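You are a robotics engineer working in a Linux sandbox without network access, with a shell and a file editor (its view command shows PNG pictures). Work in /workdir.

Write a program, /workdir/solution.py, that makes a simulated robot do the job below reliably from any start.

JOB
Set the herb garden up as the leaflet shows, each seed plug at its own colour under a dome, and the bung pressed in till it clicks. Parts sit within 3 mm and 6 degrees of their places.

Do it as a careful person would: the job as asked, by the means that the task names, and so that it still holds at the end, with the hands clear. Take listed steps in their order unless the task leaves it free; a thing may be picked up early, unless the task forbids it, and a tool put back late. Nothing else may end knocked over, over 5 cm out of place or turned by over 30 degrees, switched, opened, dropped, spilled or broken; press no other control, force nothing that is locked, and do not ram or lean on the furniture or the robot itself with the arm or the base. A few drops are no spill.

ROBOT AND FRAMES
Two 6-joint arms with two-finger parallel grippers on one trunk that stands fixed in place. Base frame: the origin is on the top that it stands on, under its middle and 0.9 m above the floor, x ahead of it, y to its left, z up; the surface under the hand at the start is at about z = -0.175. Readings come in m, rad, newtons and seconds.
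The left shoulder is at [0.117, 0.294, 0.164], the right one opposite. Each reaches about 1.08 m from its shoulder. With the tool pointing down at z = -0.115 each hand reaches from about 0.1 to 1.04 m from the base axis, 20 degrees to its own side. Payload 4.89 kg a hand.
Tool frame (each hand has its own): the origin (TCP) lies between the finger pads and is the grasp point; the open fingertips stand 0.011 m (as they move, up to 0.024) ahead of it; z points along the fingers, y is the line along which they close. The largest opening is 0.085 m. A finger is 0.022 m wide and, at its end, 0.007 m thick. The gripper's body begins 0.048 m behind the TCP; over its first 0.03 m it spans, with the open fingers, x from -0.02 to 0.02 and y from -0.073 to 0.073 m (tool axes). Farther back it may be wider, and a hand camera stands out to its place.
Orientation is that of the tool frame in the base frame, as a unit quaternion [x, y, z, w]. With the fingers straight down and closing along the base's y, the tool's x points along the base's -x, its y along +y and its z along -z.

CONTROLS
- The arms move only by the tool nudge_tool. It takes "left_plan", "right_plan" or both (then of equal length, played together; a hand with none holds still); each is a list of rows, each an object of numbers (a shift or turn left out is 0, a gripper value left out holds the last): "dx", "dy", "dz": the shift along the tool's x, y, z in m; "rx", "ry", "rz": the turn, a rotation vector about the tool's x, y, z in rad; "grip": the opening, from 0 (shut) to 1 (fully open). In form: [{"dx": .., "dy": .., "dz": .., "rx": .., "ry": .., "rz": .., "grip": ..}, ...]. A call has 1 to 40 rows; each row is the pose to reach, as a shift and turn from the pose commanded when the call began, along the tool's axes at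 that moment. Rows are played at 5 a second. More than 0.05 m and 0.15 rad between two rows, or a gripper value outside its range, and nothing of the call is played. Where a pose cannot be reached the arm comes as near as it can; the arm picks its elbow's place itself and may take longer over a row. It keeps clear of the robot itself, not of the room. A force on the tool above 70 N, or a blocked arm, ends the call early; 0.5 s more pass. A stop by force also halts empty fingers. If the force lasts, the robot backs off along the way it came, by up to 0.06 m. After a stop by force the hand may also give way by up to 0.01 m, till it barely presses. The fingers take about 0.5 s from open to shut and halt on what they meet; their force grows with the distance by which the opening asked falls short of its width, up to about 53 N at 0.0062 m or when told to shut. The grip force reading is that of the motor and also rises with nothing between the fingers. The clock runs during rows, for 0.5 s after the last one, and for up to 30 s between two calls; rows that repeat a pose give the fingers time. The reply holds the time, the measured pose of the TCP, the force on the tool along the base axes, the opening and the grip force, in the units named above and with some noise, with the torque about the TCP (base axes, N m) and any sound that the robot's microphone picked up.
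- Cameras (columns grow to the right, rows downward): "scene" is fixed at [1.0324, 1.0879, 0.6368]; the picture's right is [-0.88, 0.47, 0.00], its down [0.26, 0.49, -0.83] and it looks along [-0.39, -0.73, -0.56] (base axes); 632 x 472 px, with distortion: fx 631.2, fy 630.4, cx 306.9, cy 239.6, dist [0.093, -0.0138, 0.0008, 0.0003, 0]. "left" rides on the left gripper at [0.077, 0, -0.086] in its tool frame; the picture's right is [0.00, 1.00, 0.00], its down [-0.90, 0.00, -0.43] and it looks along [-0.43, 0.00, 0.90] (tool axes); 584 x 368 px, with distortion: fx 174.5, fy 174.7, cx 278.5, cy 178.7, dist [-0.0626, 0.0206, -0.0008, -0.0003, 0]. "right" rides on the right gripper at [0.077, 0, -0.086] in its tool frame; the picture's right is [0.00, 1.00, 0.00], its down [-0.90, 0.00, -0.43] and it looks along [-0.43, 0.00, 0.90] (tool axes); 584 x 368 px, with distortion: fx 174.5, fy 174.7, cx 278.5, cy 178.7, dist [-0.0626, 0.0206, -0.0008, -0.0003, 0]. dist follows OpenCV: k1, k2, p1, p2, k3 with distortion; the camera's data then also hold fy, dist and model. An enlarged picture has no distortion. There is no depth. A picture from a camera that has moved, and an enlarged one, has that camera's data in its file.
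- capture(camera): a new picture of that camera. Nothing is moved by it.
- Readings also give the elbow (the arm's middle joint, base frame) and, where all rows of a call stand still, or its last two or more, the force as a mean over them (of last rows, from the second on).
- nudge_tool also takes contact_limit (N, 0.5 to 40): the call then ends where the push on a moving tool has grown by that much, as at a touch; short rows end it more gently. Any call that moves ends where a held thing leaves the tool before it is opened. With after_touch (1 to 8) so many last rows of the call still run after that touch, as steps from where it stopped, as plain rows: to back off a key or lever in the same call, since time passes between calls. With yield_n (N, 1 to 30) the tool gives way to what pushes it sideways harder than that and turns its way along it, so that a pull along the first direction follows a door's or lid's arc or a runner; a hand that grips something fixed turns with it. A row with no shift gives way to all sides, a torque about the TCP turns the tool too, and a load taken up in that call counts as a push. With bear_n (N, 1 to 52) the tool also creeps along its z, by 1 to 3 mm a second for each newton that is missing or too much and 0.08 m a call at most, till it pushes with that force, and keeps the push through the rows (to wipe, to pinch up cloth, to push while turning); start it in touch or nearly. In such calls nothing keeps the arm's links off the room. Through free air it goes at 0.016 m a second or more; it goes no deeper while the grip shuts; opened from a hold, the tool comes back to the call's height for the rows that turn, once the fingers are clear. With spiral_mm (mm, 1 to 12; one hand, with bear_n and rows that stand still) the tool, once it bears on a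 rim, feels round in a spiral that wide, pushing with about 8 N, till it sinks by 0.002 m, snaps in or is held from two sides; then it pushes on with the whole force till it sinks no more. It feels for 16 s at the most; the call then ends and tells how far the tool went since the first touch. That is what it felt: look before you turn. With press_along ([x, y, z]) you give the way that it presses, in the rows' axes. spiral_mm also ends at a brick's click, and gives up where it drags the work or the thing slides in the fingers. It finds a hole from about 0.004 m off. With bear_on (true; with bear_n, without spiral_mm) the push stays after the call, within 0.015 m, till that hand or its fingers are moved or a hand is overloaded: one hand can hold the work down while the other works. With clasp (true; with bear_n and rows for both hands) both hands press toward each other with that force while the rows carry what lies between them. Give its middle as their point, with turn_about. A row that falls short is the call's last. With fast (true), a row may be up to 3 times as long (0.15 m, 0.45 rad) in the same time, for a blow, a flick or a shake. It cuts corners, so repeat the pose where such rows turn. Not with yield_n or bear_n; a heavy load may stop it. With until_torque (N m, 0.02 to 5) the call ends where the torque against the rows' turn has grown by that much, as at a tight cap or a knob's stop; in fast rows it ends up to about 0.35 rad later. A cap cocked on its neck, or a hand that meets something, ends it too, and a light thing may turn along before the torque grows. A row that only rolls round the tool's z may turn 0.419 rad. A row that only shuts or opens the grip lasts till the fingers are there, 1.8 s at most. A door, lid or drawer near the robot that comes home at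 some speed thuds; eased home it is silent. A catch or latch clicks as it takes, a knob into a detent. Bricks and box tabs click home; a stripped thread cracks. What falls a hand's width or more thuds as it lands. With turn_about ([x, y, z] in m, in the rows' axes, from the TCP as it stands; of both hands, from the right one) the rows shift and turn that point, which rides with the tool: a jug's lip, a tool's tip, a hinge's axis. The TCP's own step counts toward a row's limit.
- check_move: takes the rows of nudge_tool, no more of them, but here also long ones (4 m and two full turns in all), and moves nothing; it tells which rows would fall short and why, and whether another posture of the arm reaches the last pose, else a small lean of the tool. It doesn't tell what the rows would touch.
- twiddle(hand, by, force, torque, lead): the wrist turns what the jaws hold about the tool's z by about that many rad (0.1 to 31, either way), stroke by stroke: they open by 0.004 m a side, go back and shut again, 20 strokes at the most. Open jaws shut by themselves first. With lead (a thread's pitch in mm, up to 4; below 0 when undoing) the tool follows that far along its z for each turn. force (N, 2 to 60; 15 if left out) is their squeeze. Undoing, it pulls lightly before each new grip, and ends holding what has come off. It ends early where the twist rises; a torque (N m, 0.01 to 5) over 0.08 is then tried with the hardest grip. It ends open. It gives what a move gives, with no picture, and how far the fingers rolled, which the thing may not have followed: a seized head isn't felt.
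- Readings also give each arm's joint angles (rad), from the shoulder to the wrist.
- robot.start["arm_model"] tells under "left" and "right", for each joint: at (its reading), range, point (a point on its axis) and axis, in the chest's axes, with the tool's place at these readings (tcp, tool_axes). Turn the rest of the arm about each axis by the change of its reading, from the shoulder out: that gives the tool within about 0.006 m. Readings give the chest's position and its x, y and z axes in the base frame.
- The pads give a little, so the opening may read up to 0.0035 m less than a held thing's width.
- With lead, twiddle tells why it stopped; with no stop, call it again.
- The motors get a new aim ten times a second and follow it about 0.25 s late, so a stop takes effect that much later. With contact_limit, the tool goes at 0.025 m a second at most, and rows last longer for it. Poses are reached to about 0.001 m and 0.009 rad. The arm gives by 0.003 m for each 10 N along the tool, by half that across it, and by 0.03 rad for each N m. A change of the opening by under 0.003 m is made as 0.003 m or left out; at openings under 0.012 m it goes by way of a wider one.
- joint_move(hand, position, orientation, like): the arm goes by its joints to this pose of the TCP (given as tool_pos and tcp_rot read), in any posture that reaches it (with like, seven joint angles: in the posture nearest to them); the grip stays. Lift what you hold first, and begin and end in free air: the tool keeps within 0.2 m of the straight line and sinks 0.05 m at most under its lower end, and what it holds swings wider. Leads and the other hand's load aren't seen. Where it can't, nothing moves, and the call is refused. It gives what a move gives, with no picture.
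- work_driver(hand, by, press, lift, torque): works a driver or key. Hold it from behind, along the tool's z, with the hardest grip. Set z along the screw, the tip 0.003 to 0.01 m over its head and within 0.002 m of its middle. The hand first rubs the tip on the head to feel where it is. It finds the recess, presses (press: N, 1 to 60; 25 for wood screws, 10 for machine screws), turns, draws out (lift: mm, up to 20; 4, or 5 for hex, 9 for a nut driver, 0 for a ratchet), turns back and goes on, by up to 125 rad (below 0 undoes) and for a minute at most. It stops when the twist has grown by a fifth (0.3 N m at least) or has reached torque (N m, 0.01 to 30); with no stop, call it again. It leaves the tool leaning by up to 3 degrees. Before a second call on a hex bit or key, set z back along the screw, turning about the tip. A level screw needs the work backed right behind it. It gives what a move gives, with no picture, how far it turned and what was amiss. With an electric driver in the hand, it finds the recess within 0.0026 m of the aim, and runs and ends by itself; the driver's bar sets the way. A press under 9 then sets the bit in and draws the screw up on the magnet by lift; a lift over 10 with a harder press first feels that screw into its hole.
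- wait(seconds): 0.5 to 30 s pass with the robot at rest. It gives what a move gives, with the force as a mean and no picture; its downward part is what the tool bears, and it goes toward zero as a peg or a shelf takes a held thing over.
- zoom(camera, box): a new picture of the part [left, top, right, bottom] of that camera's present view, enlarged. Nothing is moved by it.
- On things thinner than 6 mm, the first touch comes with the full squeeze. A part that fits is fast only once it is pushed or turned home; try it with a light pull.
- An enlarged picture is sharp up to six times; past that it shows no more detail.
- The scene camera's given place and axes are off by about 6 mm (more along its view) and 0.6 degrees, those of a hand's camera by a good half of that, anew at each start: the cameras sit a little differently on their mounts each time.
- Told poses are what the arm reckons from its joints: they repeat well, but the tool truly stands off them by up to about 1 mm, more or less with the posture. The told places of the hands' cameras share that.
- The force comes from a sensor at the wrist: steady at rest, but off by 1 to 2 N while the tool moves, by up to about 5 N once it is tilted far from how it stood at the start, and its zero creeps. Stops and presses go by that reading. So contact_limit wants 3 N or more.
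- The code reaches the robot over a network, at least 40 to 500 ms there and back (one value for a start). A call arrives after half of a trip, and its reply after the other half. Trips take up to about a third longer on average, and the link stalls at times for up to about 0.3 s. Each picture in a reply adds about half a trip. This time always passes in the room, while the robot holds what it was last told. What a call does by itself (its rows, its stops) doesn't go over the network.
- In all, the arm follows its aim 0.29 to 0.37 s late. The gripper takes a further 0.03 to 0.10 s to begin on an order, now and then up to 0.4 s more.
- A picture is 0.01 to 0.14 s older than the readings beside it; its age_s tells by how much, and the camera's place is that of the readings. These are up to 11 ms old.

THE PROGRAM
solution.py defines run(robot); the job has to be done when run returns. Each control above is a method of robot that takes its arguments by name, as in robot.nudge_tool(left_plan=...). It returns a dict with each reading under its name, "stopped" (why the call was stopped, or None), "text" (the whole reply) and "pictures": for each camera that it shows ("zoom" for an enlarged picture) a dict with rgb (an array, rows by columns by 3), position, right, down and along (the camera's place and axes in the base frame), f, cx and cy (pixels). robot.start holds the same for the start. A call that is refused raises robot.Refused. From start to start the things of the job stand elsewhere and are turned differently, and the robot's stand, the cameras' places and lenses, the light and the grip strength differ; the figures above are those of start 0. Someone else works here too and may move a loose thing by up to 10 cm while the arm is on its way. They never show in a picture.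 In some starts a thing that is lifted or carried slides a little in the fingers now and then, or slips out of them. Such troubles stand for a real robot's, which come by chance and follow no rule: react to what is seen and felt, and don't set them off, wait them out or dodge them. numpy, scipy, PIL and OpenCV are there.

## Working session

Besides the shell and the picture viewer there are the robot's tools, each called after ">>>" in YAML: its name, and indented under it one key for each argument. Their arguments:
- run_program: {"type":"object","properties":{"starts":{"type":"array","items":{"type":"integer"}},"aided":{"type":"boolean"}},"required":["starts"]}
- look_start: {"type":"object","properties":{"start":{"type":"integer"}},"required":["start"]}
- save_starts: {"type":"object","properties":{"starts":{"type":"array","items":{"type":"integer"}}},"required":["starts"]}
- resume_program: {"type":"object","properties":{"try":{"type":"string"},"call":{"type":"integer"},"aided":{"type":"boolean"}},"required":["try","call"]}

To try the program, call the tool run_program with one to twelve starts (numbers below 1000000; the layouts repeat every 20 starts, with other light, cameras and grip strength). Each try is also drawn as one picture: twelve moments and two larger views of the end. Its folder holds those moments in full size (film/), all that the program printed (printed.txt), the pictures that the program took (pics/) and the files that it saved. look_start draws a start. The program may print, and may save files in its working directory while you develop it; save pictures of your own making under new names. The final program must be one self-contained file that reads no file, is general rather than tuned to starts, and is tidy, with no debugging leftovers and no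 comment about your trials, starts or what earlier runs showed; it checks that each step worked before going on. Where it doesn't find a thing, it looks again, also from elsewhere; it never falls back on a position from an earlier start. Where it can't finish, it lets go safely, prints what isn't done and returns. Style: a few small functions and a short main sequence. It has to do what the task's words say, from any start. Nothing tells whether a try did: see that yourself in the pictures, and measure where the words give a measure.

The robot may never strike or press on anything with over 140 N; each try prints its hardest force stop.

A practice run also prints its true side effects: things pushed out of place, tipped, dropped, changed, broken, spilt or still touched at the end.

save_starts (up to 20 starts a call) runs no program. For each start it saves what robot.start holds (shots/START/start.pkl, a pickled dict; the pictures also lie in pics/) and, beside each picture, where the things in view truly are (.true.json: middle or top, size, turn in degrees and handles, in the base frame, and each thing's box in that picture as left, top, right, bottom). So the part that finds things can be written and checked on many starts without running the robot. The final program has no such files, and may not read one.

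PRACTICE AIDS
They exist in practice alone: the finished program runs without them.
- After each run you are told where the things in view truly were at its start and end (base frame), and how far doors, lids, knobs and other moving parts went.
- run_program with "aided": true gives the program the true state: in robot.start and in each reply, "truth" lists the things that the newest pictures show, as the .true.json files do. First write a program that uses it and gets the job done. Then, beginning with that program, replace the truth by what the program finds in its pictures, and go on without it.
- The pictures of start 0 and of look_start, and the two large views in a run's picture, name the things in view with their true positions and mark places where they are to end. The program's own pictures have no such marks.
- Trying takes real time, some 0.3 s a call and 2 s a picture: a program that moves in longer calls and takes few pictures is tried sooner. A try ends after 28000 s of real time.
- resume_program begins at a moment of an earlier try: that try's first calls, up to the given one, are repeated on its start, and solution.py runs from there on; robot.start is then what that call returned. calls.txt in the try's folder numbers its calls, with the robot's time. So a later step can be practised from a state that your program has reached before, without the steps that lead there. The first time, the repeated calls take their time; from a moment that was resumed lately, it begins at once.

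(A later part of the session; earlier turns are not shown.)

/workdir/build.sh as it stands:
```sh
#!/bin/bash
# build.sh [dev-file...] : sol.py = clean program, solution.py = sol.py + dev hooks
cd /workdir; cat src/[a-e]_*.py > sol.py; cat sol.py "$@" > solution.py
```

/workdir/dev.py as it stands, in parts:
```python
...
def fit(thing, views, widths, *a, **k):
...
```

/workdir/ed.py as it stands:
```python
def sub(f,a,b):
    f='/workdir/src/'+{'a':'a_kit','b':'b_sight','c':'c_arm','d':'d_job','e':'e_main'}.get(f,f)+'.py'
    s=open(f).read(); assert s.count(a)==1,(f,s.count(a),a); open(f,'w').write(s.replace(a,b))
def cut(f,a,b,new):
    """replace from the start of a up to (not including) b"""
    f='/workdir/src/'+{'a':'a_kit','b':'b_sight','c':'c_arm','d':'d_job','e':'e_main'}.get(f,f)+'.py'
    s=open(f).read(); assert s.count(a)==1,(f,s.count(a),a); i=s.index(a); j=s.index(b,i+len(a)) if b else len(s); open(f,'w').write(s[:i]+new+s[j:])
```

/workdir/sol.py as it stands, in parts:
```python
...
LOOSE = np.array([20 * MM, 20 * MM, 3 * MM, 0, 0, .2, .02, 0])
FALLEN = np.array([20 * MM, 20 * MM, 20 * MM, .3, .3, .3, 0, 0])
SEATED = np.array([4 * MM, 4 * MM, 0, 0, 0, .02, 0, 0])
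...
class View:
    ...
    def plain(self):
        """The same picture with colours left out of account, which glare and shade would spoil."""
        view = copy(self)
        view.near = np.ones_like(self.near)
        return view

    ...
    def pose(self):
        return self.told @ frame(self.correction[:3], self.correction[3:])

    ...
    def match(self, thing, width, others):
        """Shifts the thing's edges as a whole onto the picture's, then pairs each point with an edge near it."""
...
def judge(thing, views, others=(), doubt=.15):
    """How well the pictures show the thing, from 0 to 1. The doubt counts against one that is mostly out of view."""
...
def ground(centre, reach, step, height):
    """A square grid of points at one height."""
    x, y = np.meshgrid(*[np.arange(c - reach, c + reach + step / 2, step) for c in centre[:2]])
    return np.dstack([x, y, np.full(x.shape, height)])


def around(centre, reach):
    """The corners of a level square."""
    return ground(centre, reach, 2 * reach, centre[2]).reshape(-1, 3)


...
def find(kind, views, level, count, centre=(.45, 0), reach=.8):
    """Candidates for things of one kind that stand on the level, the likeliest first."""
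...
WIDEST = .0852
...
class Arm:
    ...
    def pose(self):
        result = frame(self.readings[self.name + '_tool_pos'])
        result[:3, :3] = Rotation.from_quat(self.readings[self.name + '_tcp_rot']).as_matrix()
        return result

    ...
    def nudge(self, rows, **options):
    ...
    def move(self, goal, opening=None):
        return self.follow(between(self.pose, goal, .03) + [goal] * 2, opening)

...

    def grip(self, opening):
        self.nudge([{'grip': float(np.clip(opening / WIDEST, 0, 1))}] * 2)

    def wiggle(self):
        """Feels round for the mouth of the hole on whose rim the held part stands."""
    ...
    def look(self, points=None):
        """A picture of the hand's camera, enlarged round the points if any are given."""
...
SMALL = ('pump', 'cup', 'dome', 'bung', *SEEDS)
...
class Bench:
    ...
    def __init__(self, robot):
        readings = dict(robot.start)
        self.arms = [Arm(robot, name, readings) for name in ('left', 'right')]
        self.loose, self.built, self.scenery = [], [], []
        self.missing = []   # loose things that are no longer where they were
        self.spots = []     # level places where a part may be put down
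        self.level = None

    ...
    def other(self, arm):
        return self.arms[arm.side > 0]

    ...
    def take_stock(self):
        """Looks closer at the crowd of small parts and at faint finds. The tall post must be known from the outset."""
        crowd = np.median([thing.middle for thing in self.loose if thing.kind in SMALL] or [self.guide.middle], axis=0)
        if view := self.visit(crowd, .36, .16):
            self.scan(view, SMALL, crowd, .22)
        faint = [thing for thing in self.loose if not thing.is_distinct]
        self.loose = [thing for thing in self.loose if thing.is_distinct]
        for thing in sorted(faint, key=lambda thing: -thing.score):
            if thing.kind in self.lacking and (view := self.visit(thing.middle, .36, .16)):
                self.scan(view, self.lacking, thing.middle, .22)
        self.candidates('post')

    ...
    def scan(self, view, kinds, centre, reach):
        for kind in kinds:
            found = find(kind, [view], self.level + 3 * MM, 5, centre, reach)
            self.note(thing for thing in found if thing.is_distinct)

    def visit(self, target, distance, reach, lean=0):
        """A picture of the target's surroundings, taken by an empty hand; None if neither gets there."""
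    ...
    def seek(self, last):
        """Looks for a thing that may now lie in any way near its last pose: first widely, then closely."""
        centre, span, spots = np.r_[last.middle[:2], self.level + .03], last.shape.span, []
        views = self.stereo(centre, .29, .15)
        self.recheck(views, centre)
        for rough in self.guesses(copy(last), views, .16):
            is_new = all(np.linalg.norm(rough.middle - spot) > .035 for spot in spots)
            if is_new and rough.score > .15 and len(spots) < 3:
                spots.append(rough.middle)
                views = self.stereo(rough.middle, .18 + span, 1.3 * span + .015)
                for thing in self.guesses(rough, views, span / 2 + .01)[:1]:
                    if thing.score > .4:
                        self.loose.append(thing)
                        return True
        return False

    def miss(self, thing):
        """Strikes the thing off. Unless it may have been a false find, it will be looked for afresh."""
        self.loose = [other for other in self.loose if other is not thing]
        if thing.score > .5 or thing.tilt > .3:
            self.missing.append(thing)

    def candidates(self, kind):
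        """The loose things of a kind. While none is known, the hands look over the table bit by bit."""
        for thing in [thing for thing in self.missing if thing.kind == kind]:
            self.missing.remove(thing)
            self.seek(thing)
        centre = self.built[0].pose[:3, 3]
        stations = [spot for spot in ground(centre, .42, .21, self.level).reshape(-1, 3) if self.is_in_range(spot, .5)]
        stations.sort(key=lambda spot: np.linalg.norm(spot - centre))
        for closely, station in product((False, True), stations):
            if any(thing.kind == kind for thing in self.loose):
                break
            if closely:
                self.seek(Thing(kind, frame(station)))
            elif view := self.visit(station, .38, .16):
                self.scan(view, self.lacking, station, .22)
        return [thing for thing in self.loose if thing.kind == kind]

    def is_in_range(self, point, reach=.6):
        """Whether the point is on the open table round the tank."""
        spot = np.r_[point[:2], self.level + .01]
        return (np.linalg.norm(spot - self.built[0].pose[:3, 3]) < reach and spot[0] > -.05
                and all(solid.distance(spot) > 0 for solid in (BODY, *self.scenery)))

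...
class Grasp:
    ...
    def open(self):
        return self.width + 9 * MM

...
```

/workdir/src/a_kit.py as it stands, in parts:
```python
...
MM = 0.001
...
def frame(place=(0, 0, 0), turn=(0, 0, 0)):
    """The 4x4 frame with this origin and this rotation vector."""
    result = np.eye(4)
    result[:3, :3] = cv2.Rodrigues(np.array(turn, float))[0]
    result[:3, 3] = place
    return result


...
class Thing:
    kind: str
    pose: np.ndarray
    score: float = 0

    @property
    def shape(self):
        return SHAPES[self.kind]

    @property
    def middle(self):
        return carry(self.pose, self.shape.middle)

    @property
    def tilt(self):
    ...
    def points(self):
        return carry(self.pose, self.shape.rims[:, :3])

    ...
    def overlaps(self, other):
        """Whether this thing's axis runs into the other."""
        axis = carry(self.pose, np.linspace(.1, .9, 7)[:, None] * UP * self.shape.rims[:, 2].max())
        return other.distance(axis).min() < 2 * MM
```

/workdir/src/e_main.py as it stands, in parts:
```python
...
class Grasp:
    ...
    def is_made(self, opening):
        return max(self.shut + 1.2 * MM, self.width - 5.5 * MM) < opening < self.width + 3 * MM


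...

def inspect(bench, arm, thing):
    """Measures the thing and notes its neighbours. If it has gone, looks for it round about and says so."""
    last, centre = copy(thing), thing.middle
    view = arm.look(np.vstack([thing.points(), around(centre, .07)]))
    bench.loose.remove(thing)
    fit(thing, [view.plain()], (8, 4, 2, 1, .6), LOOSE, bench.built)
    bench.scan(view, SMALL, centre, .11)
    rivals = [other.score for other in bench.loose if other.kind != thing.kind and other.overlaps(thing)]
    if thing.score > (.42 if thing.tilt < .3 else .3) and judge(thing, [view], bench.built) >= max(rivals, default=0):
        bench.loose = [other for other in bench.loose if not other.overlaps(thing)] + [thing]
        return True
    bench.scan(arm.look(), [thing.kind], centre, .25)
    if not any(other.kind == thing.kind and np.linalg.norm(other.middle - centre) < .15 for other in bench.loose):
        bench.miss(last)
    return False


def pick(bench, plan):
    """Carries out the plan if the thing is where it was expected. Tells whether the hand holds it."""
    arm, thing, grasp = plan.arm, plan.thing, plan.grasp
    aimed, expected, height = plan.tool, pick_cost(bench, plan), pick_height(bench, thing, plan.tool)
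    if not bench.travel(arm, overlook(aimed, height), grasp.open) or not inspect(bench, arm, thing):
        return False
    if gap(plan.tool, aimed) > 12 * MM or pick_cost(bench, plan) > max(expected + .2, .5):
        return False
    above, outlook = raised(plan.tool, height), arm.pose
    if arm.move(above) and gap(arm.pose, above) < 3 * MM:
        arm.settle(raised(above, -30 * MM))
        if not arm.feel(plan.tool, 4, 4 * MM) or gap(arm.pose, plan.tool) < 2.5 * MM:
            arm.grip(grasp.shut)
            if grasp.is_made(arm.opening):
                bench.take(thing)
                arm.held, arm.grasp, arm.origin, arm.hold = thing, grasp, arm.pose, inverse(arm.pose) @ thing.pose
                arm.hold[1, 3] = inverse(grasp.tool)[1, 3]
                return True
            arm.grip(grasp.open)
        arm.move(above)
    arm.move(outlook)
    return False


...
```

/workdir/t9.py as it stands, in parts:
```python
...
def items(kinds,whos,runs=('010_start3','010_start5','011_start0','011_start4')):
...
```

View /workdir/v/a.png

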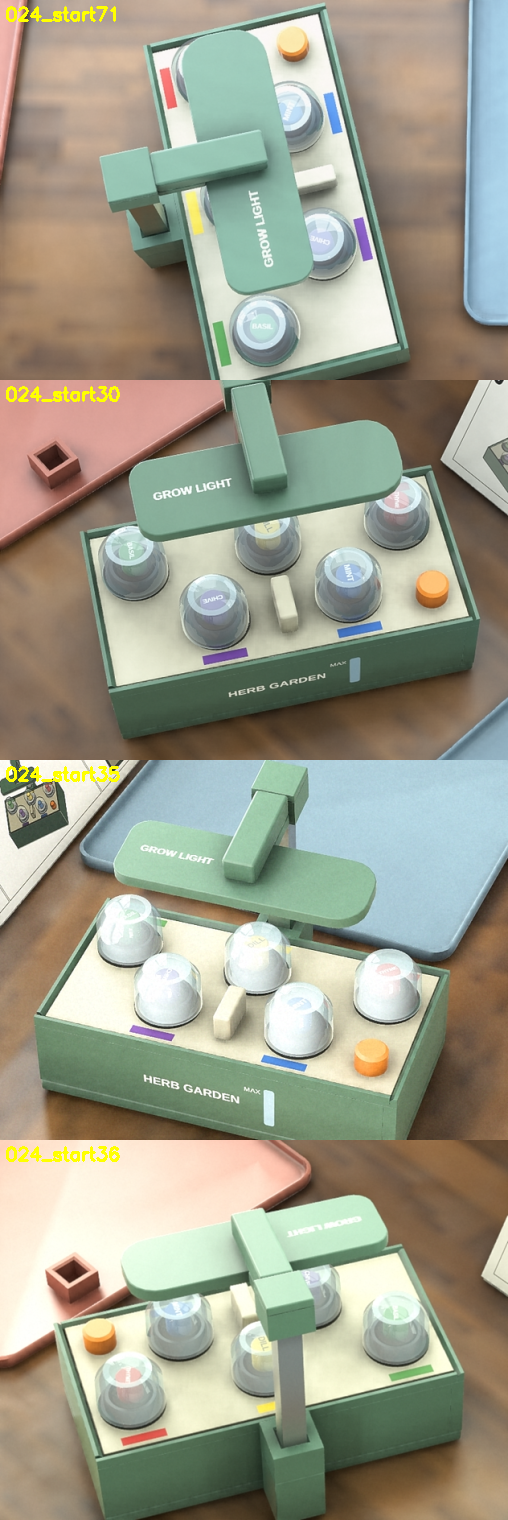

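```bash
cd /workdir && sed -n '/== bung/,/SEEK 2/p' runs/024_start36/dev.txt | cut -c1-220; sed -n '/== post/,$p' runs/024_start36/dev.txt | cut -c1-170; grep -h "sits lamp\|fit sits_right lamp" runs/02[234]*/dev.txt | cut -c1-150
```

```text
== bung (100, -38, 0) cpu 144 call 396
  plan cost 0.25 right (692.1 -339.3 -170.8) y0 t0.0 tool [692.1 -339.3 -133.7] y-0 l0 of 1 
  fit inspect bung [70] (692.5 -341.2 -170.6) y0 t0.0 s0.49 moved [0.4 -1.8 0.3] [0.0 0.0 0.0] 
  #405 t893 right contact_limit=4 [692.4 -340.9 -133.4] F [-0.3 -0.1 0.1] open 31.1 0.0  
  #406 t895 right  [692.8 -341.4 -132.2] F [-0.4 -1.4 3.5] open 13.2 0.5  
  #407 t896 right  [692.7 -341.4 -133.7] F [-0.4 -0.6 0.6] open 31.1 0.1  
  plan cost 0.19 right (692.5 -341.2 -170.6) y0 t0.0 tool [692.5 -341.2 -133.5] y-75 l0 of 1 
  fit inspect bung [71] (693.5 -338.3 -170.6) y0 t0.0 s0.53 moved [1.0 2.8 -0.0] [0.0 0.0 0.0] 
  #416 t914 right contact_limit=4 [692.7 -337.6 -133.4] F [-0.4 -0.6 0.6] open 31.1 0.0  
  #417 t916 right  [693.4 -337.5 -129.6] F [-1.2 0.3 6.1] open 19.6 0.0 the force on the tool passed its limit at 70 N (the readings are from after the stop) 
  hold bung [72] (629.3 -50.2 -82.1) y79 t0.3 s0.20 moved [0.0 0.0 0.0] [0.0 0.0 0.0]
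  fit track deck [72] (557.0 27.5 -112.7) y-26 t0.0 s0.61/0.87 moved [-0.6 -0.5 0.0] [0.0 0.0 0.3] 
  fit regard deck [73] (557.5 27.0 -112.7) y-26 t0.0 s0.79 moved [-0.0 -0.0 0.0] [0.0 0.0 -0.0] 
  fit regard tank [73] (557.7 27.4 -174.7) y-26 t0.0 s0.83 moved [0.1 0.5 0.0] [0.0 0.0 0.1] 
  hold bung [74] (631.8 -50.5 -81.4) y79 t0.3 s0.23 moved [0.0 0.0 0.0] [-0.0 0.0 -0.0]
  fit track deck [74] (557.3 27.7 -112.7) y-26 t0.0 s0.63/0.88 moved [-0.3 0.7 0.0] [0.0 0.0 0.0] 
  #430 t957 right contact_limit=4 [693.2 -338.0 -132.8] F [-0.6 -0.2 1.4] open 19.6 0.4 touch 
  #431 t959 right  [693.2 -338.0 -132.9] F [-0.2 -0.4 0.5] open 30.5 0.0  
  fit recheck lamp [75, 76] (514.0 -297.8 -170.8) y89 t0.0 s0.71 moved [1.2 0.8 0.8] [0.0 0.0 -0.1] 
  SEEK 0 bung [75, 76] [690.1 -339.6 -166.2] t6 0.48 | [689.7 -339.8 -164.6] t6 0.46
    CLOSE 1 bung [77, 78] [690.5 -339.5 -164.5] t89 0.51 | [690.5 -339.5 -164.4] t88 0.51
  plan cost 1.17 right (679.4 -340.3 -164.7) y-0 t88.6 tool [708.4 -338.2 -148.8] y4 l46 of 1 REST [682.7 -349.1 -141.2] y45 l-43
  fit inspect bung [79] (678.0 -341.0 -167.7) y0 t88.6 s0.67 moved [-1.4 -0.6 -3.0] [-0.3 -0.0 0.0] 
  plan cost 1.76 right (678.0 -341.0 -167.7) y0 t88.6 tool [689.1 -340.1 -148.3] y-85 l-0 of 1 REST [693.5 -338.3 -140.4] y-45 l0
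  fit inspect bung [80] (679.0 -340.9 -167.8) y-0 t88.6 s0.61 moved [1.0 0.1 -0.1] [0.3 0.0 -0.0] 
  #451 t1036 right contact_limit=4 [690.4 -339.2 -145.3] F [-0.6 0.2 1.3] open 30.8 0.3 touch 
  plan cost 1.80 right (679.0 -340.9 -167.8) y-0 t88.6 tool [690.1 -340.1 -148.4] y94 l0 of 1 REST [693.5 -338.3 -140.4] y-0 l0
  fit inspect bung [81] (679.1 -339.8 -166.8) y0 t88.6 s0.57 moved [0.0 1.1 1.0] [-0.4 -0.0 0.0] 
  #461 t1064 right contact_limit=4 [690.5 -339.4 -145.4] F [-0.6 -0.6 1.7] open 30.8 0.2 touch 
  #462 t1065 right  [690.4 -339.4 -145.1] F [-0.5 -0.3 0.9] open 20.7 23.7  
  #464 t1071 right  [694.3 -338.8 -110.3] F [-0.4 0.7 0.4] open 20.7 23.5  
  #465 t1076 right contact_limit=4 [694.1 -338.8 -145.2] F [-0.8 0.2 1.0] open 20.7 24.0 touch 
  #466 t1077 right  [694.1 -338.8 -145.2] F [-0.9 0.2 0.7] open 31.1 0.2  
  SEEK 2 bung [82, 83] [693.5 -339.2 -163.6] t90 0.63 | [693.2 -339.2 -163.9] t21 0.41
== post (0, 83, 45) cpu 261 call 525
  plan cost 0.08 right (572.5 -163.6 -172.0) y-1 t0.0 tool [572.5 -163.6 -47.6] y-1 l0 of 1 
  fit inspect post [94] (572.5 -163.3 -171.6) y-1 t0.0 s0.71 moved [-0.0 0.2 0.4] [0.0 0.0 -0.1] 
  #532 t1262 right contact_limit=4 [571.5 -163.0 -46.9] F [-0.7 -0.4 1.3] open 25.2 0.1  
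  #533 t1264 right  [571.5 -162.9 -46.8] F [-0.7 -0.7 0.9] open 16.0 34.1  
  #535 t1270 right  [592.8 102.0 45.3] F [-0.4 -0.5 0.0] open 16.0 33.8  
  hold post [95] (593.6 103.9 -78.8) y64 t0.6 s0.77 moved [0.3 1.5 0.8] [0.1 -0.7 -0.0]
  fit track deck [95] (556.1 27.9 -112.7) y-26 t0.0 s0.72/0.90 moved [-0.5 0.1 0.0] [0.0 0.0 0.0] 
  #537 t1272 right contact_limit=8 [592.3 102.9 23.6] F [-0.8 -0.1 0.2] open 16.0 34.1  
  #541 t1281 right contact_limit=5 [592.7 102.1 -6.0] F [0.2 -0.6 2.1] open 16.0 34.0 touch 
  eased post True off [0.5 -0.0 -0.3]
  #542 t1282 right  [592.2 101.5 -5.9] F [-0.2 -0.9 0.4] open 24.9 0.1  
  #546 t1292 right contact_limit=18 [593.0 102.9 38.9] F [-1.7 -0.1 15.1] open 0.0 38.6  
  fit track deck [96] (556.3 28.0 -112.7) y-26 t0.0 s0.73/0.91 moved [0.2 0.0 0.0] [0.0 0.0 0.0] 
  fit sits_right post [96] (592.2 102.4 -129.5) y-26 t0.2 s0.75 moved [-0.1 -0.8 0.3] [-0.1 0.1 -0.4] 
  fit sits_right post [96] (592.7 102.5 -129.7) y-26 t0.0 s0.73 moved [0.5 0.1 0.0] [0.0 0.0 -0.3] 
  sits post True in tank (0.6 82.5 45.0) y-0 t0.0
== lamp (0, 0, 125) cpu 264 call 549
  plan cost 0.30 right (514.0 -297.8 -170.8) y89 t0.0 tool [514.0 -297.8 -142.2] y-1 l0 of 1 
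  fit inspect lamp [97] (513.7 -296.9 -170.2) y89 t0.0 s0.72 moved [-0.3 0.9 0.5] [0.0 0.0 0.1] 
  #557 t1314 right contact_limit=4 [514.2 -296.7 -141.8] F [-0.6 -0.7 0.6] open 40.0 0.1  
  #558 t1315 right  [514.1 -296.7 -141.7] F [-0.6 -0.8 0.4] open 30.0 42.2  
  hold lamp [98] (593.7 102.6 39.1) y-26 t3.0 s0.49 moved [0.1 -0.1 -1.1] [-3.0 0.0 0.1]
  fit track deck [98] (556.1 27.8 -112.7) y-26 t0.0 s0.68/0.83 moved [-0.2 -0.2 0.0] [0.0 0.0 0.1] 
  fit measure post [98] (592.4 102.4 -129.7) y-26 t0.3 s0.58 moved [-0.0 0.0 0.0] [-0.2 0.2 0.0] 
  #562 t1325 right contact_limit=8 [591.8 100.2 48.5] F [0.2 -0.3 -1.1] open 30.0 42.5  
  #566 t1333 right contact_limit=5 [592.9 100.8 24.6] F [-0.3 -0.7 1.1] open 30.0 42.4 touch 
  eased lamp True off [0.6 -0.2 -0.2]
  #567 t1334 right  [592.9 100.8 24.6] F [-0.2 -0.2 1.0] open 39.5 0.0  
  #571 t1344 right contact_limit=18 [594.6 104.4 45.1] F [0.3 0.6 14.7] open 0.0 39.6  
  fit track deck [99] (556.2 27.7 -112.7) y-26 t0.0 s0.68/0.83 moved [0.1 -0.0 0.0] [0.0 0.0 0.0] 
  fit sits_right lamp [99] (590.7 99.4 -4.6) y-26 t2.7 s0.63 moved [-2.4 -3.2 0.1] [2.9 -0.6 0.1] 
  fit sits_right lamp [99] (590.3 98.8 -4.7) y-25 t0.3 s0.51 moved [-0.4 -0.5 0.0] [-0.0 -0.0 0.4] 
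  sits lamp True in tank (0.2 78.4 170.0) y0 t0.3
END t 1360 tank (556.4 28.1 -174.7) y-25 t0.0
  fit sits_right lamp [121] (236.1 139.0 169.1) y15 t2.1 s0.62 moved [1.0 -4.3 -1.9] [2.1 0.5 0.5] 
  fit sits_right lamp [121] (237.3 138.8 171.0) y15 t0.0 s0.53 moved [1.1 -0.2 0.0] [0.0 0.0 -0.4] 
  sits lamp True in tank (0.5 77.4 170.0) y-1 t0.0
  fit sits_right lamp [76] (574.0 74.4 -4.1) y-23 t2.8 s0.58 moved [-1.8 -2.6 1.0] [2.5 1.2 -0.2] 
  fit sits_right lamp [76] (573.4 73.3 -5.1) y-23 t0.1 s0.53 moved [-0.6 -1.0 0.0] [-0.0 0.0 0.0] 
  sits lamp True in tank (-1.3 79.1 170.0) y-1 t0.1
  fit sits_right lamp [76] (543.8 124.6 -4.6) y-6 t2.8 s0.62 moved [-1.1 -3.7 0.2] [2.9 0.2 -0.4] 
  fit sits_right lamp [76] (544.1 126.0 -4.8) y-5 t0.1 s0.42 moved [0.3 1.4 0.0] [-0.0 0.0 -0.0] 
  sits lamp True in tank (-0.8 81.3 170.0) y-0 t0.1
  fit sits_right lamp [79] (495.1 -77.7 -4.6) y117 t0.3 s0.42 moved [2.5 2.0 0.4] [0.4 0.2 0.2] 
  fit sits_right lamp [79] (495.0 -77.7 -5.0) y117 t0.1 s0.41 moved [-0.1 0.0 0.0] [0.0 -0.0 0.2] 
  sits lamp True in tank (0.4 80.7 170.0) y-0 t0.1
  fit sits_right lamp [79] (599.3 -28.6 -4.6) y-164 t0.9 s0.51 moved [-1.7 3.5 0.2] [1.0 0.1 -0.1] 
  fit sits_right lamp [79] (599.4 -29.0 -4.8) y-164 t0.1 s0.46 moved [0.1 -0.3 0.0] [-0.0 0.0 -0.1] 
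  sits lamp True in tank (0.6 80.1 170.0) y0 t0.1
  fit sits_right lamp [102] (535.8 13.2 -4.2) y-17 t2.3 s0.56 moved [-0.9 -3.7 0.6] [2.3 -0.2 0.3] 
  fit sits_right lamp [102] (535.8 13.5 -4.8) y-17 t0.0 s0.49 moved [-0.0 0.2 0.0] [0.0 0.0 0.5] 
  sits lamp True in tank (-0.0 79.5 170.0) y-0 t0.0
  fit sits_right lamp [82] (505.7 -10.8 -4.4) y162 t2.3 s0.52 moved [1.6 3.5 0.5] [2.3 -0.5 0.3] 
  fit sits_right lamp [82] (505.6 -11.3 -4.9) y162 t0.0 s0.45 moved [-0.1 -0.5 0.0] [-0.0 -0.0 0.3] 
  sits lamp True in tank (-1.3 80.3 170.0) y0 t0.0
  fit sits_right lamp [78] (496.6 -104.5 -4.3) y149 t2.2 s0.48 moved [1.8 3.2 0.5] [2.1 0.4 -0.2] 
  fit sits_right lamp [78] (496.2 -104.9 -4.8) y149 t0.1 s0.40 moved [-0.5 -0.4 0.0] [0.0 -0.0 -0.2] 
  sits lamp True in tank (0.8 80.5 170.0) y-0 t0.1
  fit sits_right lamp [84] (570.6 96.4 -4.8) y5 t1.1 s0.48 moved [0.1 -1.9 -0.5] [0.4 -0.9 0.4] 
  fit sits_right lamp [84] (570.0 97.0 -4.3) y5 t0.1 s0.41 moved [-0.6 0.6 0.0] [-0.0 -0.0 -0.1] 
  sits lamp True in tank (-0.8 81.4 170.0) y0 t0.1
  fit sits_right lamp [99] (590.7 99.4 -4.6) y-26 t2.7 s0.63 moved [-2.4 -3.2 0.1] [2.9 -0.6 0.1] 
  fit sits_right lamp [99] (590.3 98.8 -4.7) y-25 t0.3 s0.51 moved [-0.4 -0.5 0.0] [-0.0 -0.0 0.4] 
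  sits lamp True in tank (0.2 78.4 170.0) y0 t0.3
  fit sits_right lamp [100] (237.3 139.1 168.6) y15 t2.4 s0.58 moved [1.8 -4.4 -1.4] [2.4 -0.3 -0.3] 
  fit sits_right lamp [100] (237.4 138.4 170.0) y15 t0.0 s0.54 moved [0.1 -0.7 0.0] [0.0 0.0 -0.5] 
  sits lamp True in tank (1.2 77.2 170.0) y-0 t0.0
```

```bash
cd /workdir && python - <<'E'
import re,glob,collections,numpy as np,pickle,cv2
d=collections.defaultdict(list)
for f in glob.glob('runs/02[234]*/dev.txt'):
    for l in open(f):
        m=re.match(r'  fit inspect (\w+) .* t([\d.]+) s([-\d.]+) ',l)
        if m and float(m[2])<17: d[m[1]].append(float(m[3]))
for k,v in d.items(): print(k,len(v),np.sort(v)[:10],np.median(v))
L=pickle.load(open('/workdir/runs/024_start36/log.pkl','rb'))
ims=[cv2.resize(cv2.imdecode(L['views'][i]['png'],1)[...,::-1],(584,368)) for i in (0,3,70,71,77,79)]
cv2.imwrite('v/a.png',np.vstack([np.hstack(ims[k:k+2]) for k in (0,2,4)]))
E
grep "loose bung" runs/024_start36/dev.txt runs/021_start16/dev.txt; grep -n "bung" runs/024_start36/dev.txt | head -5 | cut -c1-150
```

```text
pump 20 [0.09 0.7  0.71 0.72 0.72 0.72 0.72 0.72 0.73 0.73] 0.73
deck 13 [0.79 0.79 0.79 0.82 0.82 0.83 0.83 0.83 0.83 0.83] 0.83
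cup 62 [0.09 0.67 0.7  0.7  0.71 0.72 0.72 0.72 0.73 0.74] 0.76
green 12 [0.73 0.74 0.76 0.76 0.76 0.77 0.77 0.77 0.77 0.78] 0.77
yellow 12 [0.76 0.77 0.78 0.78 0.78 0.78 0.79 0.79 0.8  0.8 ] 0.785
red 12 [0.76 0.76 0.76 0.77 0.77 0.77 0.78 0.78 0.79 0.79] 0.775
purple 13 [0.41 0.65 0.67 0.68 0.68 0.7  0.72 0.73 0.73 0.74] 0.72
blue 12 [0.75 0.75 0.76 0.76 0.77 0.77 0.77 0.77 0.77 0.78] 0.77
dome 60 [0.44 0.52 0.54 0.55 0.55 0.56 0.57 0.57 0.58 0.59] 0.63
bung 25 [0.49 0.53 0.68 0.73 0.74 0.75 0.76 0.76 0.77 0.77] 0.78
post 14 [-0.03  0.07  0.4   0.66  0.68  0.71  0.71  0.72  0.72  0.74] 0.715
lamp 15 [0.01 0.03 0.53 0.68 0.7  0.7  0.7  0.71 0.71 0.71] 0.71
runs/024_start36/dev.txt:  loose bung (692.1 -339.3 -170.8) y0 t0.0 0.45
runs/021_start16/dev.txt:  loose bung (690.4 -338.9 -172.3) y0 t0.0 0.28
8:  loose bung (692.1 -339.3 -170.8) y0 t0.0 0.45
300:== bung (100, -38, 0) cpu 144 call 396
302:  fit inspect bung [70] (692.5 -341.2 -170.6) y0 t0.0 s0.49 moved [0.4 -1.8 0.3] [0.0 0.0 0.0] 
307:  fit inspect bung [71] (693.5 -338.3 -170.6) y0 t0.0 s0.53 moved [1.0 2.8 -0.0] [0.0 0.0 0.0] 
310:  hold bung [72] (629.3 -50.2 -82.1) y79 t0.3 s0.20 moved [0.0 0.0 0.0] [0.0 0.0 0.0]
```

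View /workdir/v/a.png

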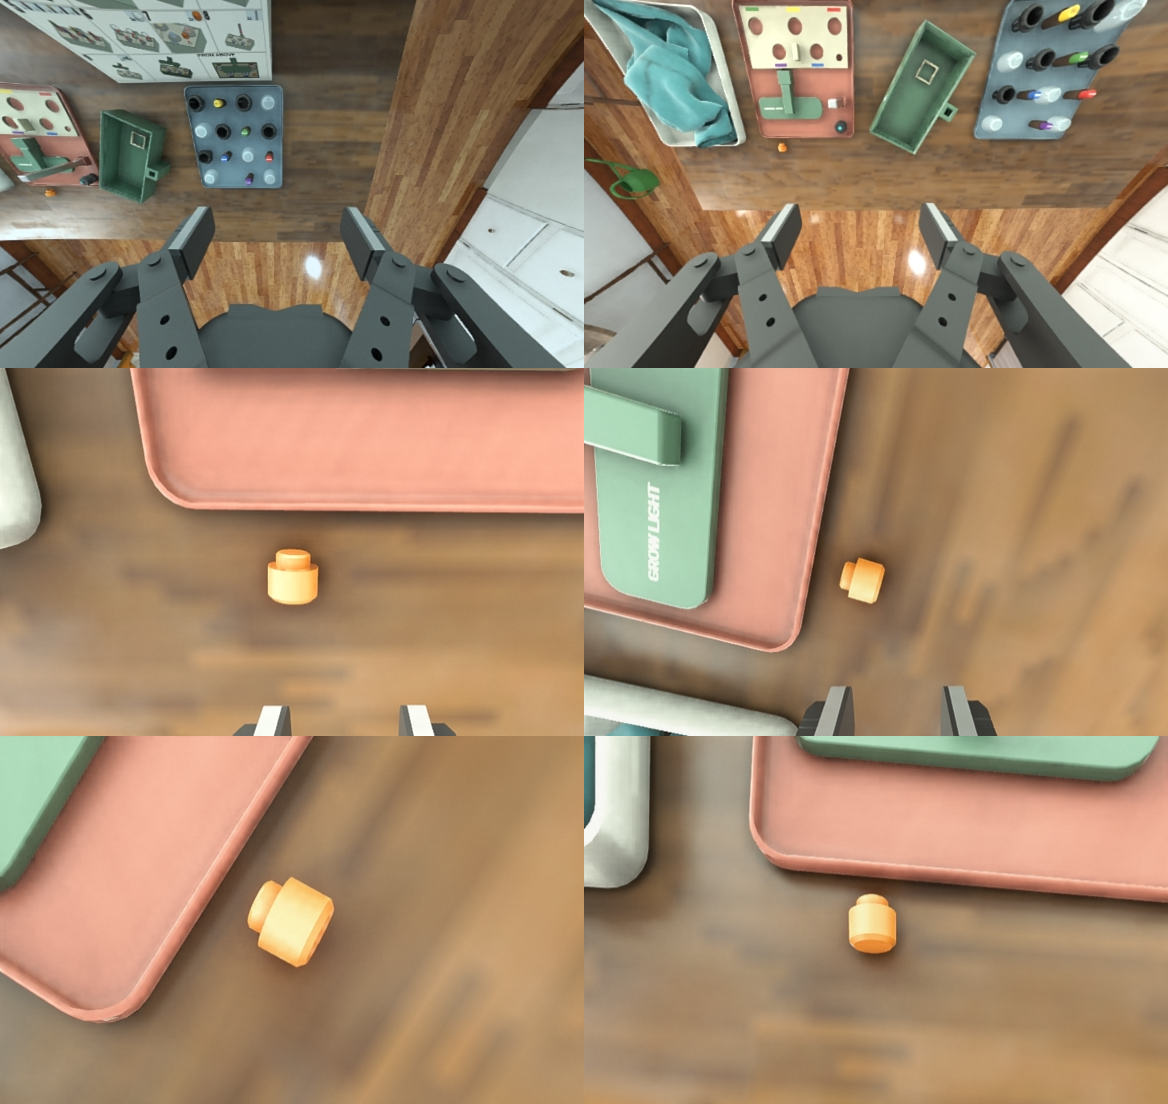

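```bash
cd /workdir && python - <<'E'
from ed import *
sub('a','''    score: float = 0

''','''    score: float = 0
    sought: bool = False    # whether it has been searched for with its tilt left free

''')
sub('b','''FALLEN = np''','''LYING = np.array([20 * MM, 20 * MM, .7 * MM, 0, 0, .2, .02, 0])
FALLEN = np''')
sub('c','''    def grip(self, opening):
        self.nudge([{'grip': float(np.clip(opening / WIDEST, 0, 1))}] * 2)
''','''    def grip(self, opening):
        """Opens or shuts the fingers and tells whether that ran its course."""
        return not self.nudge([{'grip': float(np.clip(opening / WIDEST, 0, 1))}] * 2)['stopped']
''')
sub('d','''        self.spots = [] ''','''        self.faint = []     # finds that a closer look did not bear out
        self.spots = [] ''')
sub('d','''        faint = [thing for thing in self.loose if not thing.is_distinct]
''','''        self.faint = sorted((thing for thing in self.loose if not thing.is_distinct), key=lambda thing: -thing.score)
''')
sub('d','''        for thing in sorted(faint, key=lambda thing: -thing.score):
''','''        for thing in self.faint:
''')
sub('d','''                    if thing.score > .4:
                        self.loose.append(thing)
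''','''                    if thing.score > .4:
                        thing.sought = True
                        self.loose.append(thing)
''')
cut('d','    def miss(self','    def is_in_range','''    def miss(self, thing):
        """Strikes the thing off, to be looked for afresh; as a last resort if it may have been a false find."""
        self.loose = [other for other in self.loose if other is not thing]
        (self.missing if thing.score > .5 or thing.sought else self.faint).append(thing)

    def candidates(self, kind):
        """The loose things of a kind. While none is known, the hands look over the table bit by bit."""
        def known():
            return [thing for thing in self.loose if thing.kind == kind]

        for thing in [thing for thing in self.missing if thing.kind == kind]:
            self.missing.remove(thing)
            if kind in self.lacking:
                self.seek(thing)
        centre = self.built[0].pose[:3, 3]
        stations = [spot for spot in ground(centre, .42, .21, self.level).reshape(-1, 3) if self.is_in_range(spot, .5)]
        stations.sort(key=lambda spot: np.linalg.norm(spot - centre))
        for spot in stations:
            if not known() and (view := self.visit(spot, .38, .16)):
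                self.scan(view, self.lacking, spot, .22)
        for spot in [thing.pose[:3, 3] for thing in self.faint if thing.kind == kind] + stations:
            if not known():
                self.seek(Thing(kind, frame(spot)))
        return known()

''')
cut('e','def inspect(','def pick(','''def inspect(bench, arm, thing):
    """Measures the thing and notes its neighbours. If it has gone or may have toppled, looks for it and says so."""
    last, centre, upright = copy(thing), thing.middle, thing.tilt < .3
    view = arm.look(np.vstack([thing.points(), around(centre, .07)]))
    bench.loose.remove(thing)
    fit(thing, [view.plain()], (8, 4, 2, 1, .6), LOOSE if upright else LYING, bench.built)
    bench.scan(view, SMALL, centre, .11)
    rivals = [other.score for other in bench.loose if other.kind != thing.kind and other.overlaps(thing)]
    if thing.score < (.42 if upright else .3) or judge(thing, [view], bench.built) < max(rivals, default=0):
        bench.scan(arm.look(), [thing.kind], centre, .25)
        if not any(other.kind == thing.kind and np.linalg.norm(other.middle - centre) < .15 for other in bench.loose):
            bench.miss(last)
        return False
    bench.loose = [other for other in bench.loose if not other.overlaps(thing)]
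    is_sure = thing.sought or thing.kind == 'dome' or thing.score > .6
    if is_sure or not bench.seek(thing):
        thing.sought |= not is_sure
        bench.loose.append(thing)
    return is_sure


''')
sub('e','''            arm.grip(grasp.shut)
            if grasp.is_made(arm.opening):
''','''            if arm.grip(grasp.shut) and grasp.is_made(arm.opening):
''')
sub('e','''            arm.grip(grasp.open)
        arm.move(above)
''','''            arm.grip(grasp.open)
            bench.miss(thing)
        arm.move(above)
''')
E
./build.sh dev.py; awk 'length>120{print FILENAME": "FNR": "length": "$0}' src/*.py; python -c "import sol"; sed -n '/^def inspect/,/^def let_go/p' src/e_main.py; sed -n '/== pump/,/SEEK 2/p' runs/024_start71/dev.txt | cut -c1-170
```

```text
def inspect(bench, arm, thing):
    """Measures the thing and notes its neighbours. If it has gone or may have toppled, looks for it and says so."""
    last, centre, upright = copy(thing), thing.middle, thing.tilt < .3
    view = arm.look(np.vstack([thing.points(), around(centre, .07)]))
    bench.loose.remove(thing)
    fit(thing, [view.plain()], (8, 4, 2, 1, .6), LOOSE if upright else LYING, bench.built)
    bench.scan(view, SMALL, centre, .11)
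    rivals = [other.score for other in bench.loose if other.kind != thing.kind and other.overlaps(thing)]
    if thing.score < (.42 if upright else .3) or judge(thing, [view], bench.built) < max(rivals, default=0):
        bench.scan(arm.look(), [thing.kind], centre, .25)
        if not any(other.kind == thing.kind and np.linalg.norm(other.middle - centre) < .15 for other in bench.loose):
            bench.miss(last)
        return False
    bench.loose = [other for other in bench.loose if not other.overlaps(thing)]
    is_sure = thing.sought or thing.kind == 'dome' or thing.score > .6
    if is_sure or not bench.seek(thing):
        thing.sought |= not is_sure
        bench.loose.append(thing)
    return is_sure


def pick(bench, plan):
    """Carries out the plan if the thing is where it was expected. Tells whether the hand holds it."""
    arm, thing, grasp = plan.arm, plan.thing, plan.grasp
    aimed, expected, height = plan.tool, pick_cost(bench, plan), pick_height(bench, thing, plan.tool)
    if not bench.travel(arm, overlook(aimed, height), grasp.open) or not inspect(bench, arm, thing):
        return False
    if gap(plan.tool, aimed) > 12 * MM or pick_cost(bench, plan) > max(expected + .2, .5):
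        return False
    above, outlook = raised(plan.tool, height), arm.pose
    if arm.move(above) and gap(arm.pose, above) < 3 * MM:
        arm.settle(raised(above, -30 * MM))
        if not arm.feel(plan.tool, 4, 4 * MM) or gap(arm.pose, plan.tool) < 2.5 * MM:
            if arm.grip(grasp.shut) and grasp.is_made(arm.opening):
                bench.take(thing)
                arm.held, arm.grasp, arm.origin, arm.hold = thing, grasp, arm.pose, inverse(arm.pose) @ thing.pose
                arm.hold[1, 3] = inverse(grasp.tool)[1, 3]
                return True
            arm.grip(grasp.open)
            bench.miss(thing)
        arm.move(above)
    arm.move(outlook)
    return False


def let_go(arm):
== pump (-60, 0, 12) cpu 60 call 45
  loose deck (412.0 400.0 3.2) y-92 t0.0 0.51
  loose dome (444.8 -301.8 2.1) y0 t0.0 0.4
  loose cup (446.2 -108.8 1.8) y0 t0.0 0.73
  loose cup (372.3 -301.7 3.3) y0 t0.0 0.75
  loose cup (446.5 -237.2 2.2) y0 t0.0 0.75
  loose cup (371.7 -173.2 1.1) y0 t0.0 0.8
  loose cup (297.3 -109.7 2.8) y0 t0.0 0.81
  loose dome (373.6 -107.3 3.0) y0 t0.0 0.49
  loose dome (298.0 -237.8 2.6) y0 t0.0 0.54
  loose green (372.2 -237.4 2.8) y0 t0.0 0.81
  loose yellow (444.0 -174.2 3.0) y0 t0.0 0.35
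  loose blue (269.4 -181.8 3.2) y0 t0.0 0.62
  loose pump (205.4 306.0 2.5) y0 t0.0 0.71
  loose bung (189.3 377.7 2.9) y0 t0.0 0.78
  loose post (268.9 303.5 3.1) y5 t0.0 0.69
  loose lamp (185.8 443.3 4.2) y88 t0.0 0.38
  loose lamp (329.6 437.2 4.0) y-92 t0.0 0.65
  loose leaflet (496.5 -100.4 2.1) y-90 t59.3 0.62
  loose lee (496.5 -100.4 2.1) y-90 t0.0 0
  plan cost 0.87 left (205.4 306.0 2.5) y0 t0.0 tool [205.4 292.1 42.8] y-90 l46 of 1 REST [128.4 202.8 40.3] y-0 l46
  fit inspect pump [16] (206.2 308.2 2.9) y0 t0.0 s0.72 moved [0.8 2.2 0.4] [0.0 0.0 0.0] 
  #53 t182 left contact_limit=4 [206.6 294.7 43.7] F [3.7 -2.1 1.0] open 41.3 0.1  
  #54 t184 left  [206.7 294.6 43.8] F [4.0 -2.3 1.0] open 32.0 28.9  
  #57 t195 left contact_limit=4 [129.0 203.0 40.0] F [0.4 2.3 0.8] open 32.0 28.6 touch 
  #58 t197 left  [129.0 203.0 39.9] F [0.2 2.4 0.7] open 41.0 0.2  
  SEEK 0 pump [17, 18] [114.5 203.1 22.4] t3 0.71 | [104.5 203.0 17.1] t131 0.39
    CLOSE 1 pump [19] [115.4 203.3 21.9] t1 0.75 | [115.8 203.4 21.9] t1 0.74
  plan cost 0.41 right (115.0 203.4 0.4) y90 t1.1 tool [118.2 200.9 44.3] y-45 l11 of 1 
  fit inspect pump [20] (116.1 202.3 -1.0) y90 t1.1 s0.72 moved [1.1 -1.1 -1.4] [0.0 0.0 -0.0] 
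  #78 t274 right contact_limit=4 [118.7 199.9 43.2] F [-0.5 0.5 0.3] open 41.3 0.1  
  #79 t276 right  [118.7 199.9 43.4] F [-0.2 0.7 0.3] open 32.0 29.2  
  #80 t278 right  [118.7 199.7 142.9] F [0.0 0.2 -0.3] open 26.9 0.1 the held thing left the tool 
  SEEK 2 pump [21] [99.2 186.7 17.5] t160 0.68 | [99.6 188.3 20.2] t161 0.65
```

```bash
cd /workdir && python - <<'E'
from ed import *
sub('e','''    is_sure = thing.sought or thing.kind == 'dome' or thing.score > .6
    if is_sure or not bench.seek(thing):
        thing.sought |= not is_sure
        bench.loose.append(thing)
    return is_sure
''','''    if thing.sought or thing.kind == 'dome' or thing.score > .6:
        bench.loose.append(thing)
        return True
    thing.sought = True
    if not bench.seek(thing):
        bench.loose.append(thing)
    return False
''')
sub('d','''            self.missing.remove(thing)
            if kind in self.lacking:
                self.seek(thing)
''','''            if kind in self.lacking:
                self.missing.remove(thing)
                self.seek(thing)
''')
E
./build.sh dev.py; python -c "import sol"
```

```text
(no output)
```

>>> run_program:
  starts: [38,39,56,23]

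```text
start 38: the program ran to its end; ended at 1032 s after 471 calls; force stops 0; side effects: none; picture: runs/025_start38/film.png
truly, at the start (base frame, m): herb garden tank middle [0.545, -0.057, -0.14], turned 154.0 degrees; little water pump middle [0.62, -0.256, -0.149], turned 88.0 degrees; planting deck middle [0.414, -0.348, -0.158], turned 88.0 degrees; black net cup middle [0.404, 0.159, -0.15], turned 90.0 degrees; basil seed plug middle [0.478, 0.287, -0.144], turned 90.0 degrees; clear sprouting dome middle [0.404, 0.351, -0.154], turned 90.0 degrees; black net cup middle [0.404, 0.287, -0.15], turned 90.0 degrees; chive seed plug middle [0.722, 0.2, -0.148], turned -158.0 degrees; clear sprouting dome middle [0.478, 0.159, -0.154], turned 90.0 degrees; black net cup middle [0.478, 0.223, -0.15], turned 90.0 degrees; dill seed plug middle [0.404, 0.223, -0.144], turned 90.0 degrees; clear sprouting dome middle [0.552, 0.287, -0.154], turned 90.0 degrees; black net cup middle [0.478, 0.351, -0.15], turned 90.0 degrees; mint seed plug middle [0.552, 0.223, -0.144], turned 90.0 degrees; clear sprouting dome middle [0.626, 0.159, -0.154], turned 90.0 degrees; black net cup middle [0.552, 0.159, -0.15], turned 90.0 degrees
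truly, at the end (base frame, m): herb garden tank middle [0.545, -0.057, -0.14], turned 154.0 degrees; little water pump middle [0.606, -0.069, -0.141], turned 61.0 degrees; planting deck middle [0.553, -0.043, -0.1], turned 154.0 degrees; black net cup middle [0.524, 0.0, -0.116], turned 82.0 degrees; basil seed plug middle [0.626, -0.106, -0.106], turned 64.0 degrees; clear sprouting dome middle [0.627, -0.106, -0.087], turned 48.0 degrees; black net cup middle [0.543, -0.065, -0.116], turned 64.0 degrees; chive seed plug middle [0.608, -0.04, -0.106], turned 175.0 degrees; clear sprouting dome middle [0.46, -0.024, -0.087], turned 64.0 degrees; black net cup middle [0.46, -0.024, -0.116], turned 65.0 degrees; dill seed plug middle [0.543, -0.065, -0.106], turned 79.0 degrees; clear sprouting dome middle [0.524, 0.0, -0.087], turned 57.0 degrees; black net cup middle [0.626, -0.105, -0.116], turned 47.0 degrees; mint seed plug middle [0.524, 0.001, -0.106], turned 64.0 degrees; clear sprouting dome middle [0.607, -0.04, -0.087], turned 80.0 degrees; black net cup middle [0.607, -0.04, -0.116], turned 79.0 degrees
real 1513 s cpu 150 s

start 39: the program ran to its end; ended at 88 s after 31 calls; force stops 0; side effects: none; picture: runs/025_start39/film.png
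truly, at the start (base frame, m): herb garden tank middle [0.569, 0.047, -0.14], turned -86.0 degrees; little water pump middle [0.616, -0.157, -0.149], turned 91.0 degrees; planting deck middle [0.416, -0.261, -0.158], turned 91.0 degrees; black net cup middle [0.404, 0.259, -0.15], turned 90.0 degrees; basil seed plug middle [0.478, 0.387, -0.144], turned 90.0 degrees; clear sprouting dome middle [0.404, 0.451, -0.154], turned 90.0 degrees; black net cup middle [0.404, 0.387, -0.15], turned 90.0 degrees; chive seed plug middle [0.649, 0.345, -0.144], turned 176.0 degrees; clear sprouting dome middle [0.478, 0.259, -0.154], turned 90.0 degrees; black net cup middle [0.478, 0.323, -0.15], turned 90.0 degrees; dill seed plug middle [0.404, 0.323, -0.144], turned 90.0 degrees; clear sprouting dome middle [0.552, 0.387, -0.154], turned 90.0 degrees; black net cup middle [0.478, 0.451, -0.15], turned 90.0 degrees; mint seed plug middle [0.552, 0.323, -0.144], turned 90.0 degrees; clear sprouting dome middle [0.626, 0.259, -0.154], turned 90.0 degrees; black net cup middle [0.552, 0.259, -0.15], turned 90.0 degrees
truly, at the end (base frame, m): herb garden tank middle [0.569, 0.047, -0.14], turned -86.0 degrees; little water pump middle [0.616, -0.157, -0.149], turned 91.0 degrees; planting deck middle [0.416, -0.261, -0.158], turned 91.0 degrees; black net cup middle [0.404, 0.259, -0.15], turned 90.0 degrees; basil seed plug middle [0.478, 0.387, -0.144], turned 90.0 degrees; clear sprouting dome middle [0.404, 0.451, -0.154], turned 90.0 degrees; black net cup middle [0.404, 0.387, -0.15], turned 90.0 degrees; chive seed plug middle [0.649, 0.345, -0.144], turned 176.0 degrees; clear sprouting dome middle [0.478, 0.259, -0.154], turned 90.0 degrees; black net cup middle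 [0.478, 0.323, -0.15], turned 90.0 degrees; dill seed plug middle [0.404, 0.323, -0.144], turned 90.0 degrees; clear sprouting dome middle [0.552, 0.387, -0.154], turned 90.0 degrees; black net cup middle [0.478, 0.451, -0.15], turned 90.0 degrees; mint seed plug middle [0.552, 0.323, -0.144], turned 90.0 degrees; clear sprouting dome middle [0.626, 0.259, -0.154], turned 90.0 degrees; black net cup middle [0.552, 0.259, -0.15], turned 90.0 degrees
Stopped: the tank could not be measured. Not done: 1 x pump, 1 x deck, 5 x cup, 1 x green, 1 x yellow, 1 x red, 1 x purple, 1 x blue, 5 x dome, 1 x bung, 1 x post, 1 x lamp
real 127 s cpu 20 s

start 56: the program ran to its end; ended at 1322 s after 564 calls; force stops 0; side effects: none; picture: runs/025_start56/film.png
truly, at the start (base frame, m): herb garden tank middle [0.565, 0.043, -0.14], turned -26.0 degrees; little water pump middle [0.635, -0.165, -0.149], turned 89.0 degrees; planting deck middle [0.431, -0.262, -0.158], turned 89.0 degrees; black net cup middle [0.404, 0.259, -0.15], turned 90.0 degrees; basil seed plug middle [0.478, 0.387, -0.144], turned 90.0 degrees; clear sprouting dome middle [0.404, 0.451, -0.154], turned 90.0 degrees; black net cup middle [0.404, 0.387, -0.15], turned 90.0 degrees; chive seed plug middle [0.626, 0.387, -0.144], turned 90.0 degrees; clear sprouting dome middle [0.478, 0.259, -0.154], turned 90.0 degrees; black net cup middle [0.478, 0.323, -0.15], turned 90.0 degrees; dill seed plug middle [0.404, 0.323, -0.144], turned 90.0 degrees; clear sprouting dome middle [0.552, 0.387, -0.154], turned 90.0 degrees; black net cup middle [0.478, 0.451, -0.15], turned 90.0 degrees; mint seed plug middle [0.552, 0.323, -0.144], turned 90.0 degrees; clear sprouting dome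 middle [0.626, 0.259, -0.154], turned 90.0 degrees; black net cup middle [0.552, 0.259, -0.15], turned 90.0 degrees
truly, at the end (base frame, m): herb garden tank middle [0.565, 0.043, -0.14], turned -26.0 degrees; little water pump middle [0.502, 0.053, -0.141], turned 78.0 degrees; planting deck middle [0.558, 0.027, -0.1], turned -26.0 degrees; black net cup middle [0.505, 0.023, -0.116], turned 53.0 degrees; basil seed plug middle [0.486, 0.087, -0.106], turned 49.0 degrees; clear sprouting dome middle [0.569, 0.048, -0.087], turned 79.0 degrees; black net cup middle [0.485, 0.087, -0.116], turned 46.0 degrees; chive seed plug middle [0.505, 0.023, -0.106], turned 49.0 degrees; clear sprouting dome middle [0.589, -0.017, -0.087], turned 64.0 degrees; black net cup middle [0.652, 0.008, -0.116], turned 65.0 degrees; dill seed plug middle [0.568, 0.047, -0.106], turned 64.0 degrees; clear sprouting dome middle [0.652, 0.008, -0.087], turned 48.0 degrees; black net cup middle [0.568, 0.047, -0.116], turned 46.0 degrees; mint seed plug middle [0.589, -0.018, -0.106], turned 64.0 degrees; clear sprouting dome middle [0.506, 0.023, -0.087], turned 64.0 degrees; black net cup middle [0.589, -0.017, -0.116], turned 64.0 degrees
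real 2053 s cpu 274 s

start 23: the program ran to its end; ended at 1077 s after 477 calls; force stops 0; side effects: none; picture: runs/025_start23/film.png
truly, at the start (base frame, m): herb garden tank middle [0.574, 0.021, -0.14], turned 4.0 degrees; little water pump middle [0.629, -0.142, -0.149], turned 88.0 degrees; planting deck middle [0.424, -0.236, -0.158], turned 88.0 degrees; black net cup middle [0.404, 0.259, -0.15], turned 90.0 degrees; basil seed plug middle [0.478, 0.387, -0.144], turned 90.0 degrees; clear sprouting dome middle [0.404, 0.451, -0.154], turned 90.0 degrees; black net cup middle [0.404, 0.387, -0.15], turned 90.0 degrees; chive seed plug middle [0.613, 0.361, -0.144], turned 29.0 degrees; clear sprouting dome middle [0.478, 0.259, -0.154], turned 90.0 degrees; black net cup middle [0.478, 0.323, -0.15], turned 90.0 degrees; dill seed plug middle [0.404, 0.323, -0.144], turned 90.0 degrees; clear sprouting dome middle [0.552, 0.387, -0.154], turned 90.0 degrees; black net cup middle [0.478, 0.451, -0.15], turned 90.0 degrees; mint seed plug middle [0.552, 0.323, -0.144], turned 90.0 degrees; clear sprouting dome middle [0.626, 0.259, -0.154], turned 90.0 degrees; black net cup middle [0.552, 0.259, -0.15], turned 90.0 degrees
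truly, at the end (base frame, m): herb garden tank middle [0.574, 0.021, -0.14], turned 4.0 degrees; little water pump middle [0.514, -0.001, -0.141], turned 78.0 degrees; planting deck middle [0.575, 0.004, -0.1], turned 4.0 degrees; black net cup middle [0.532, -0.026, -0.116], turned 65.0 degrees; basil seed plug middle [0.482, 0.022, -0.106], turned 50.0 degrees; clear sprouting dome middle [0.574, 0.027, -0.087], turned 19.0 degrees; black net cup middle [0.481, 0.022, -0.116], turned 48.0 degrees; chive seed plug middle [0.531, -0.026, -0.106], turned -12.0 degrees; clear sprouting dome middle [0.532, -0.026, -0.087], turned 79.0 degrees; black net cup middle [0.574, 0.028, -0.116], turned 64.0 degrees; dill seed plug middle [0.573, 0.028, -0.106], turned 64.0 degrees; clear sprouting dome middle [0.623, -0.018, -0.087], turned 64.0 degrees; black net cup middle [0.623, -0.019, -0.116], turned 47.0 degrees; mint seed plug middle [0.624, -0.019, -0.106], turned 64.0 degrees; clear sprouting dome middle [0.665, 0.034, -0.087], turned 64.0 degrees; black net cup middle [0.665, 0.034, -0.116], turned 64.0 degrees
real 1545 s cpu 146 s
```

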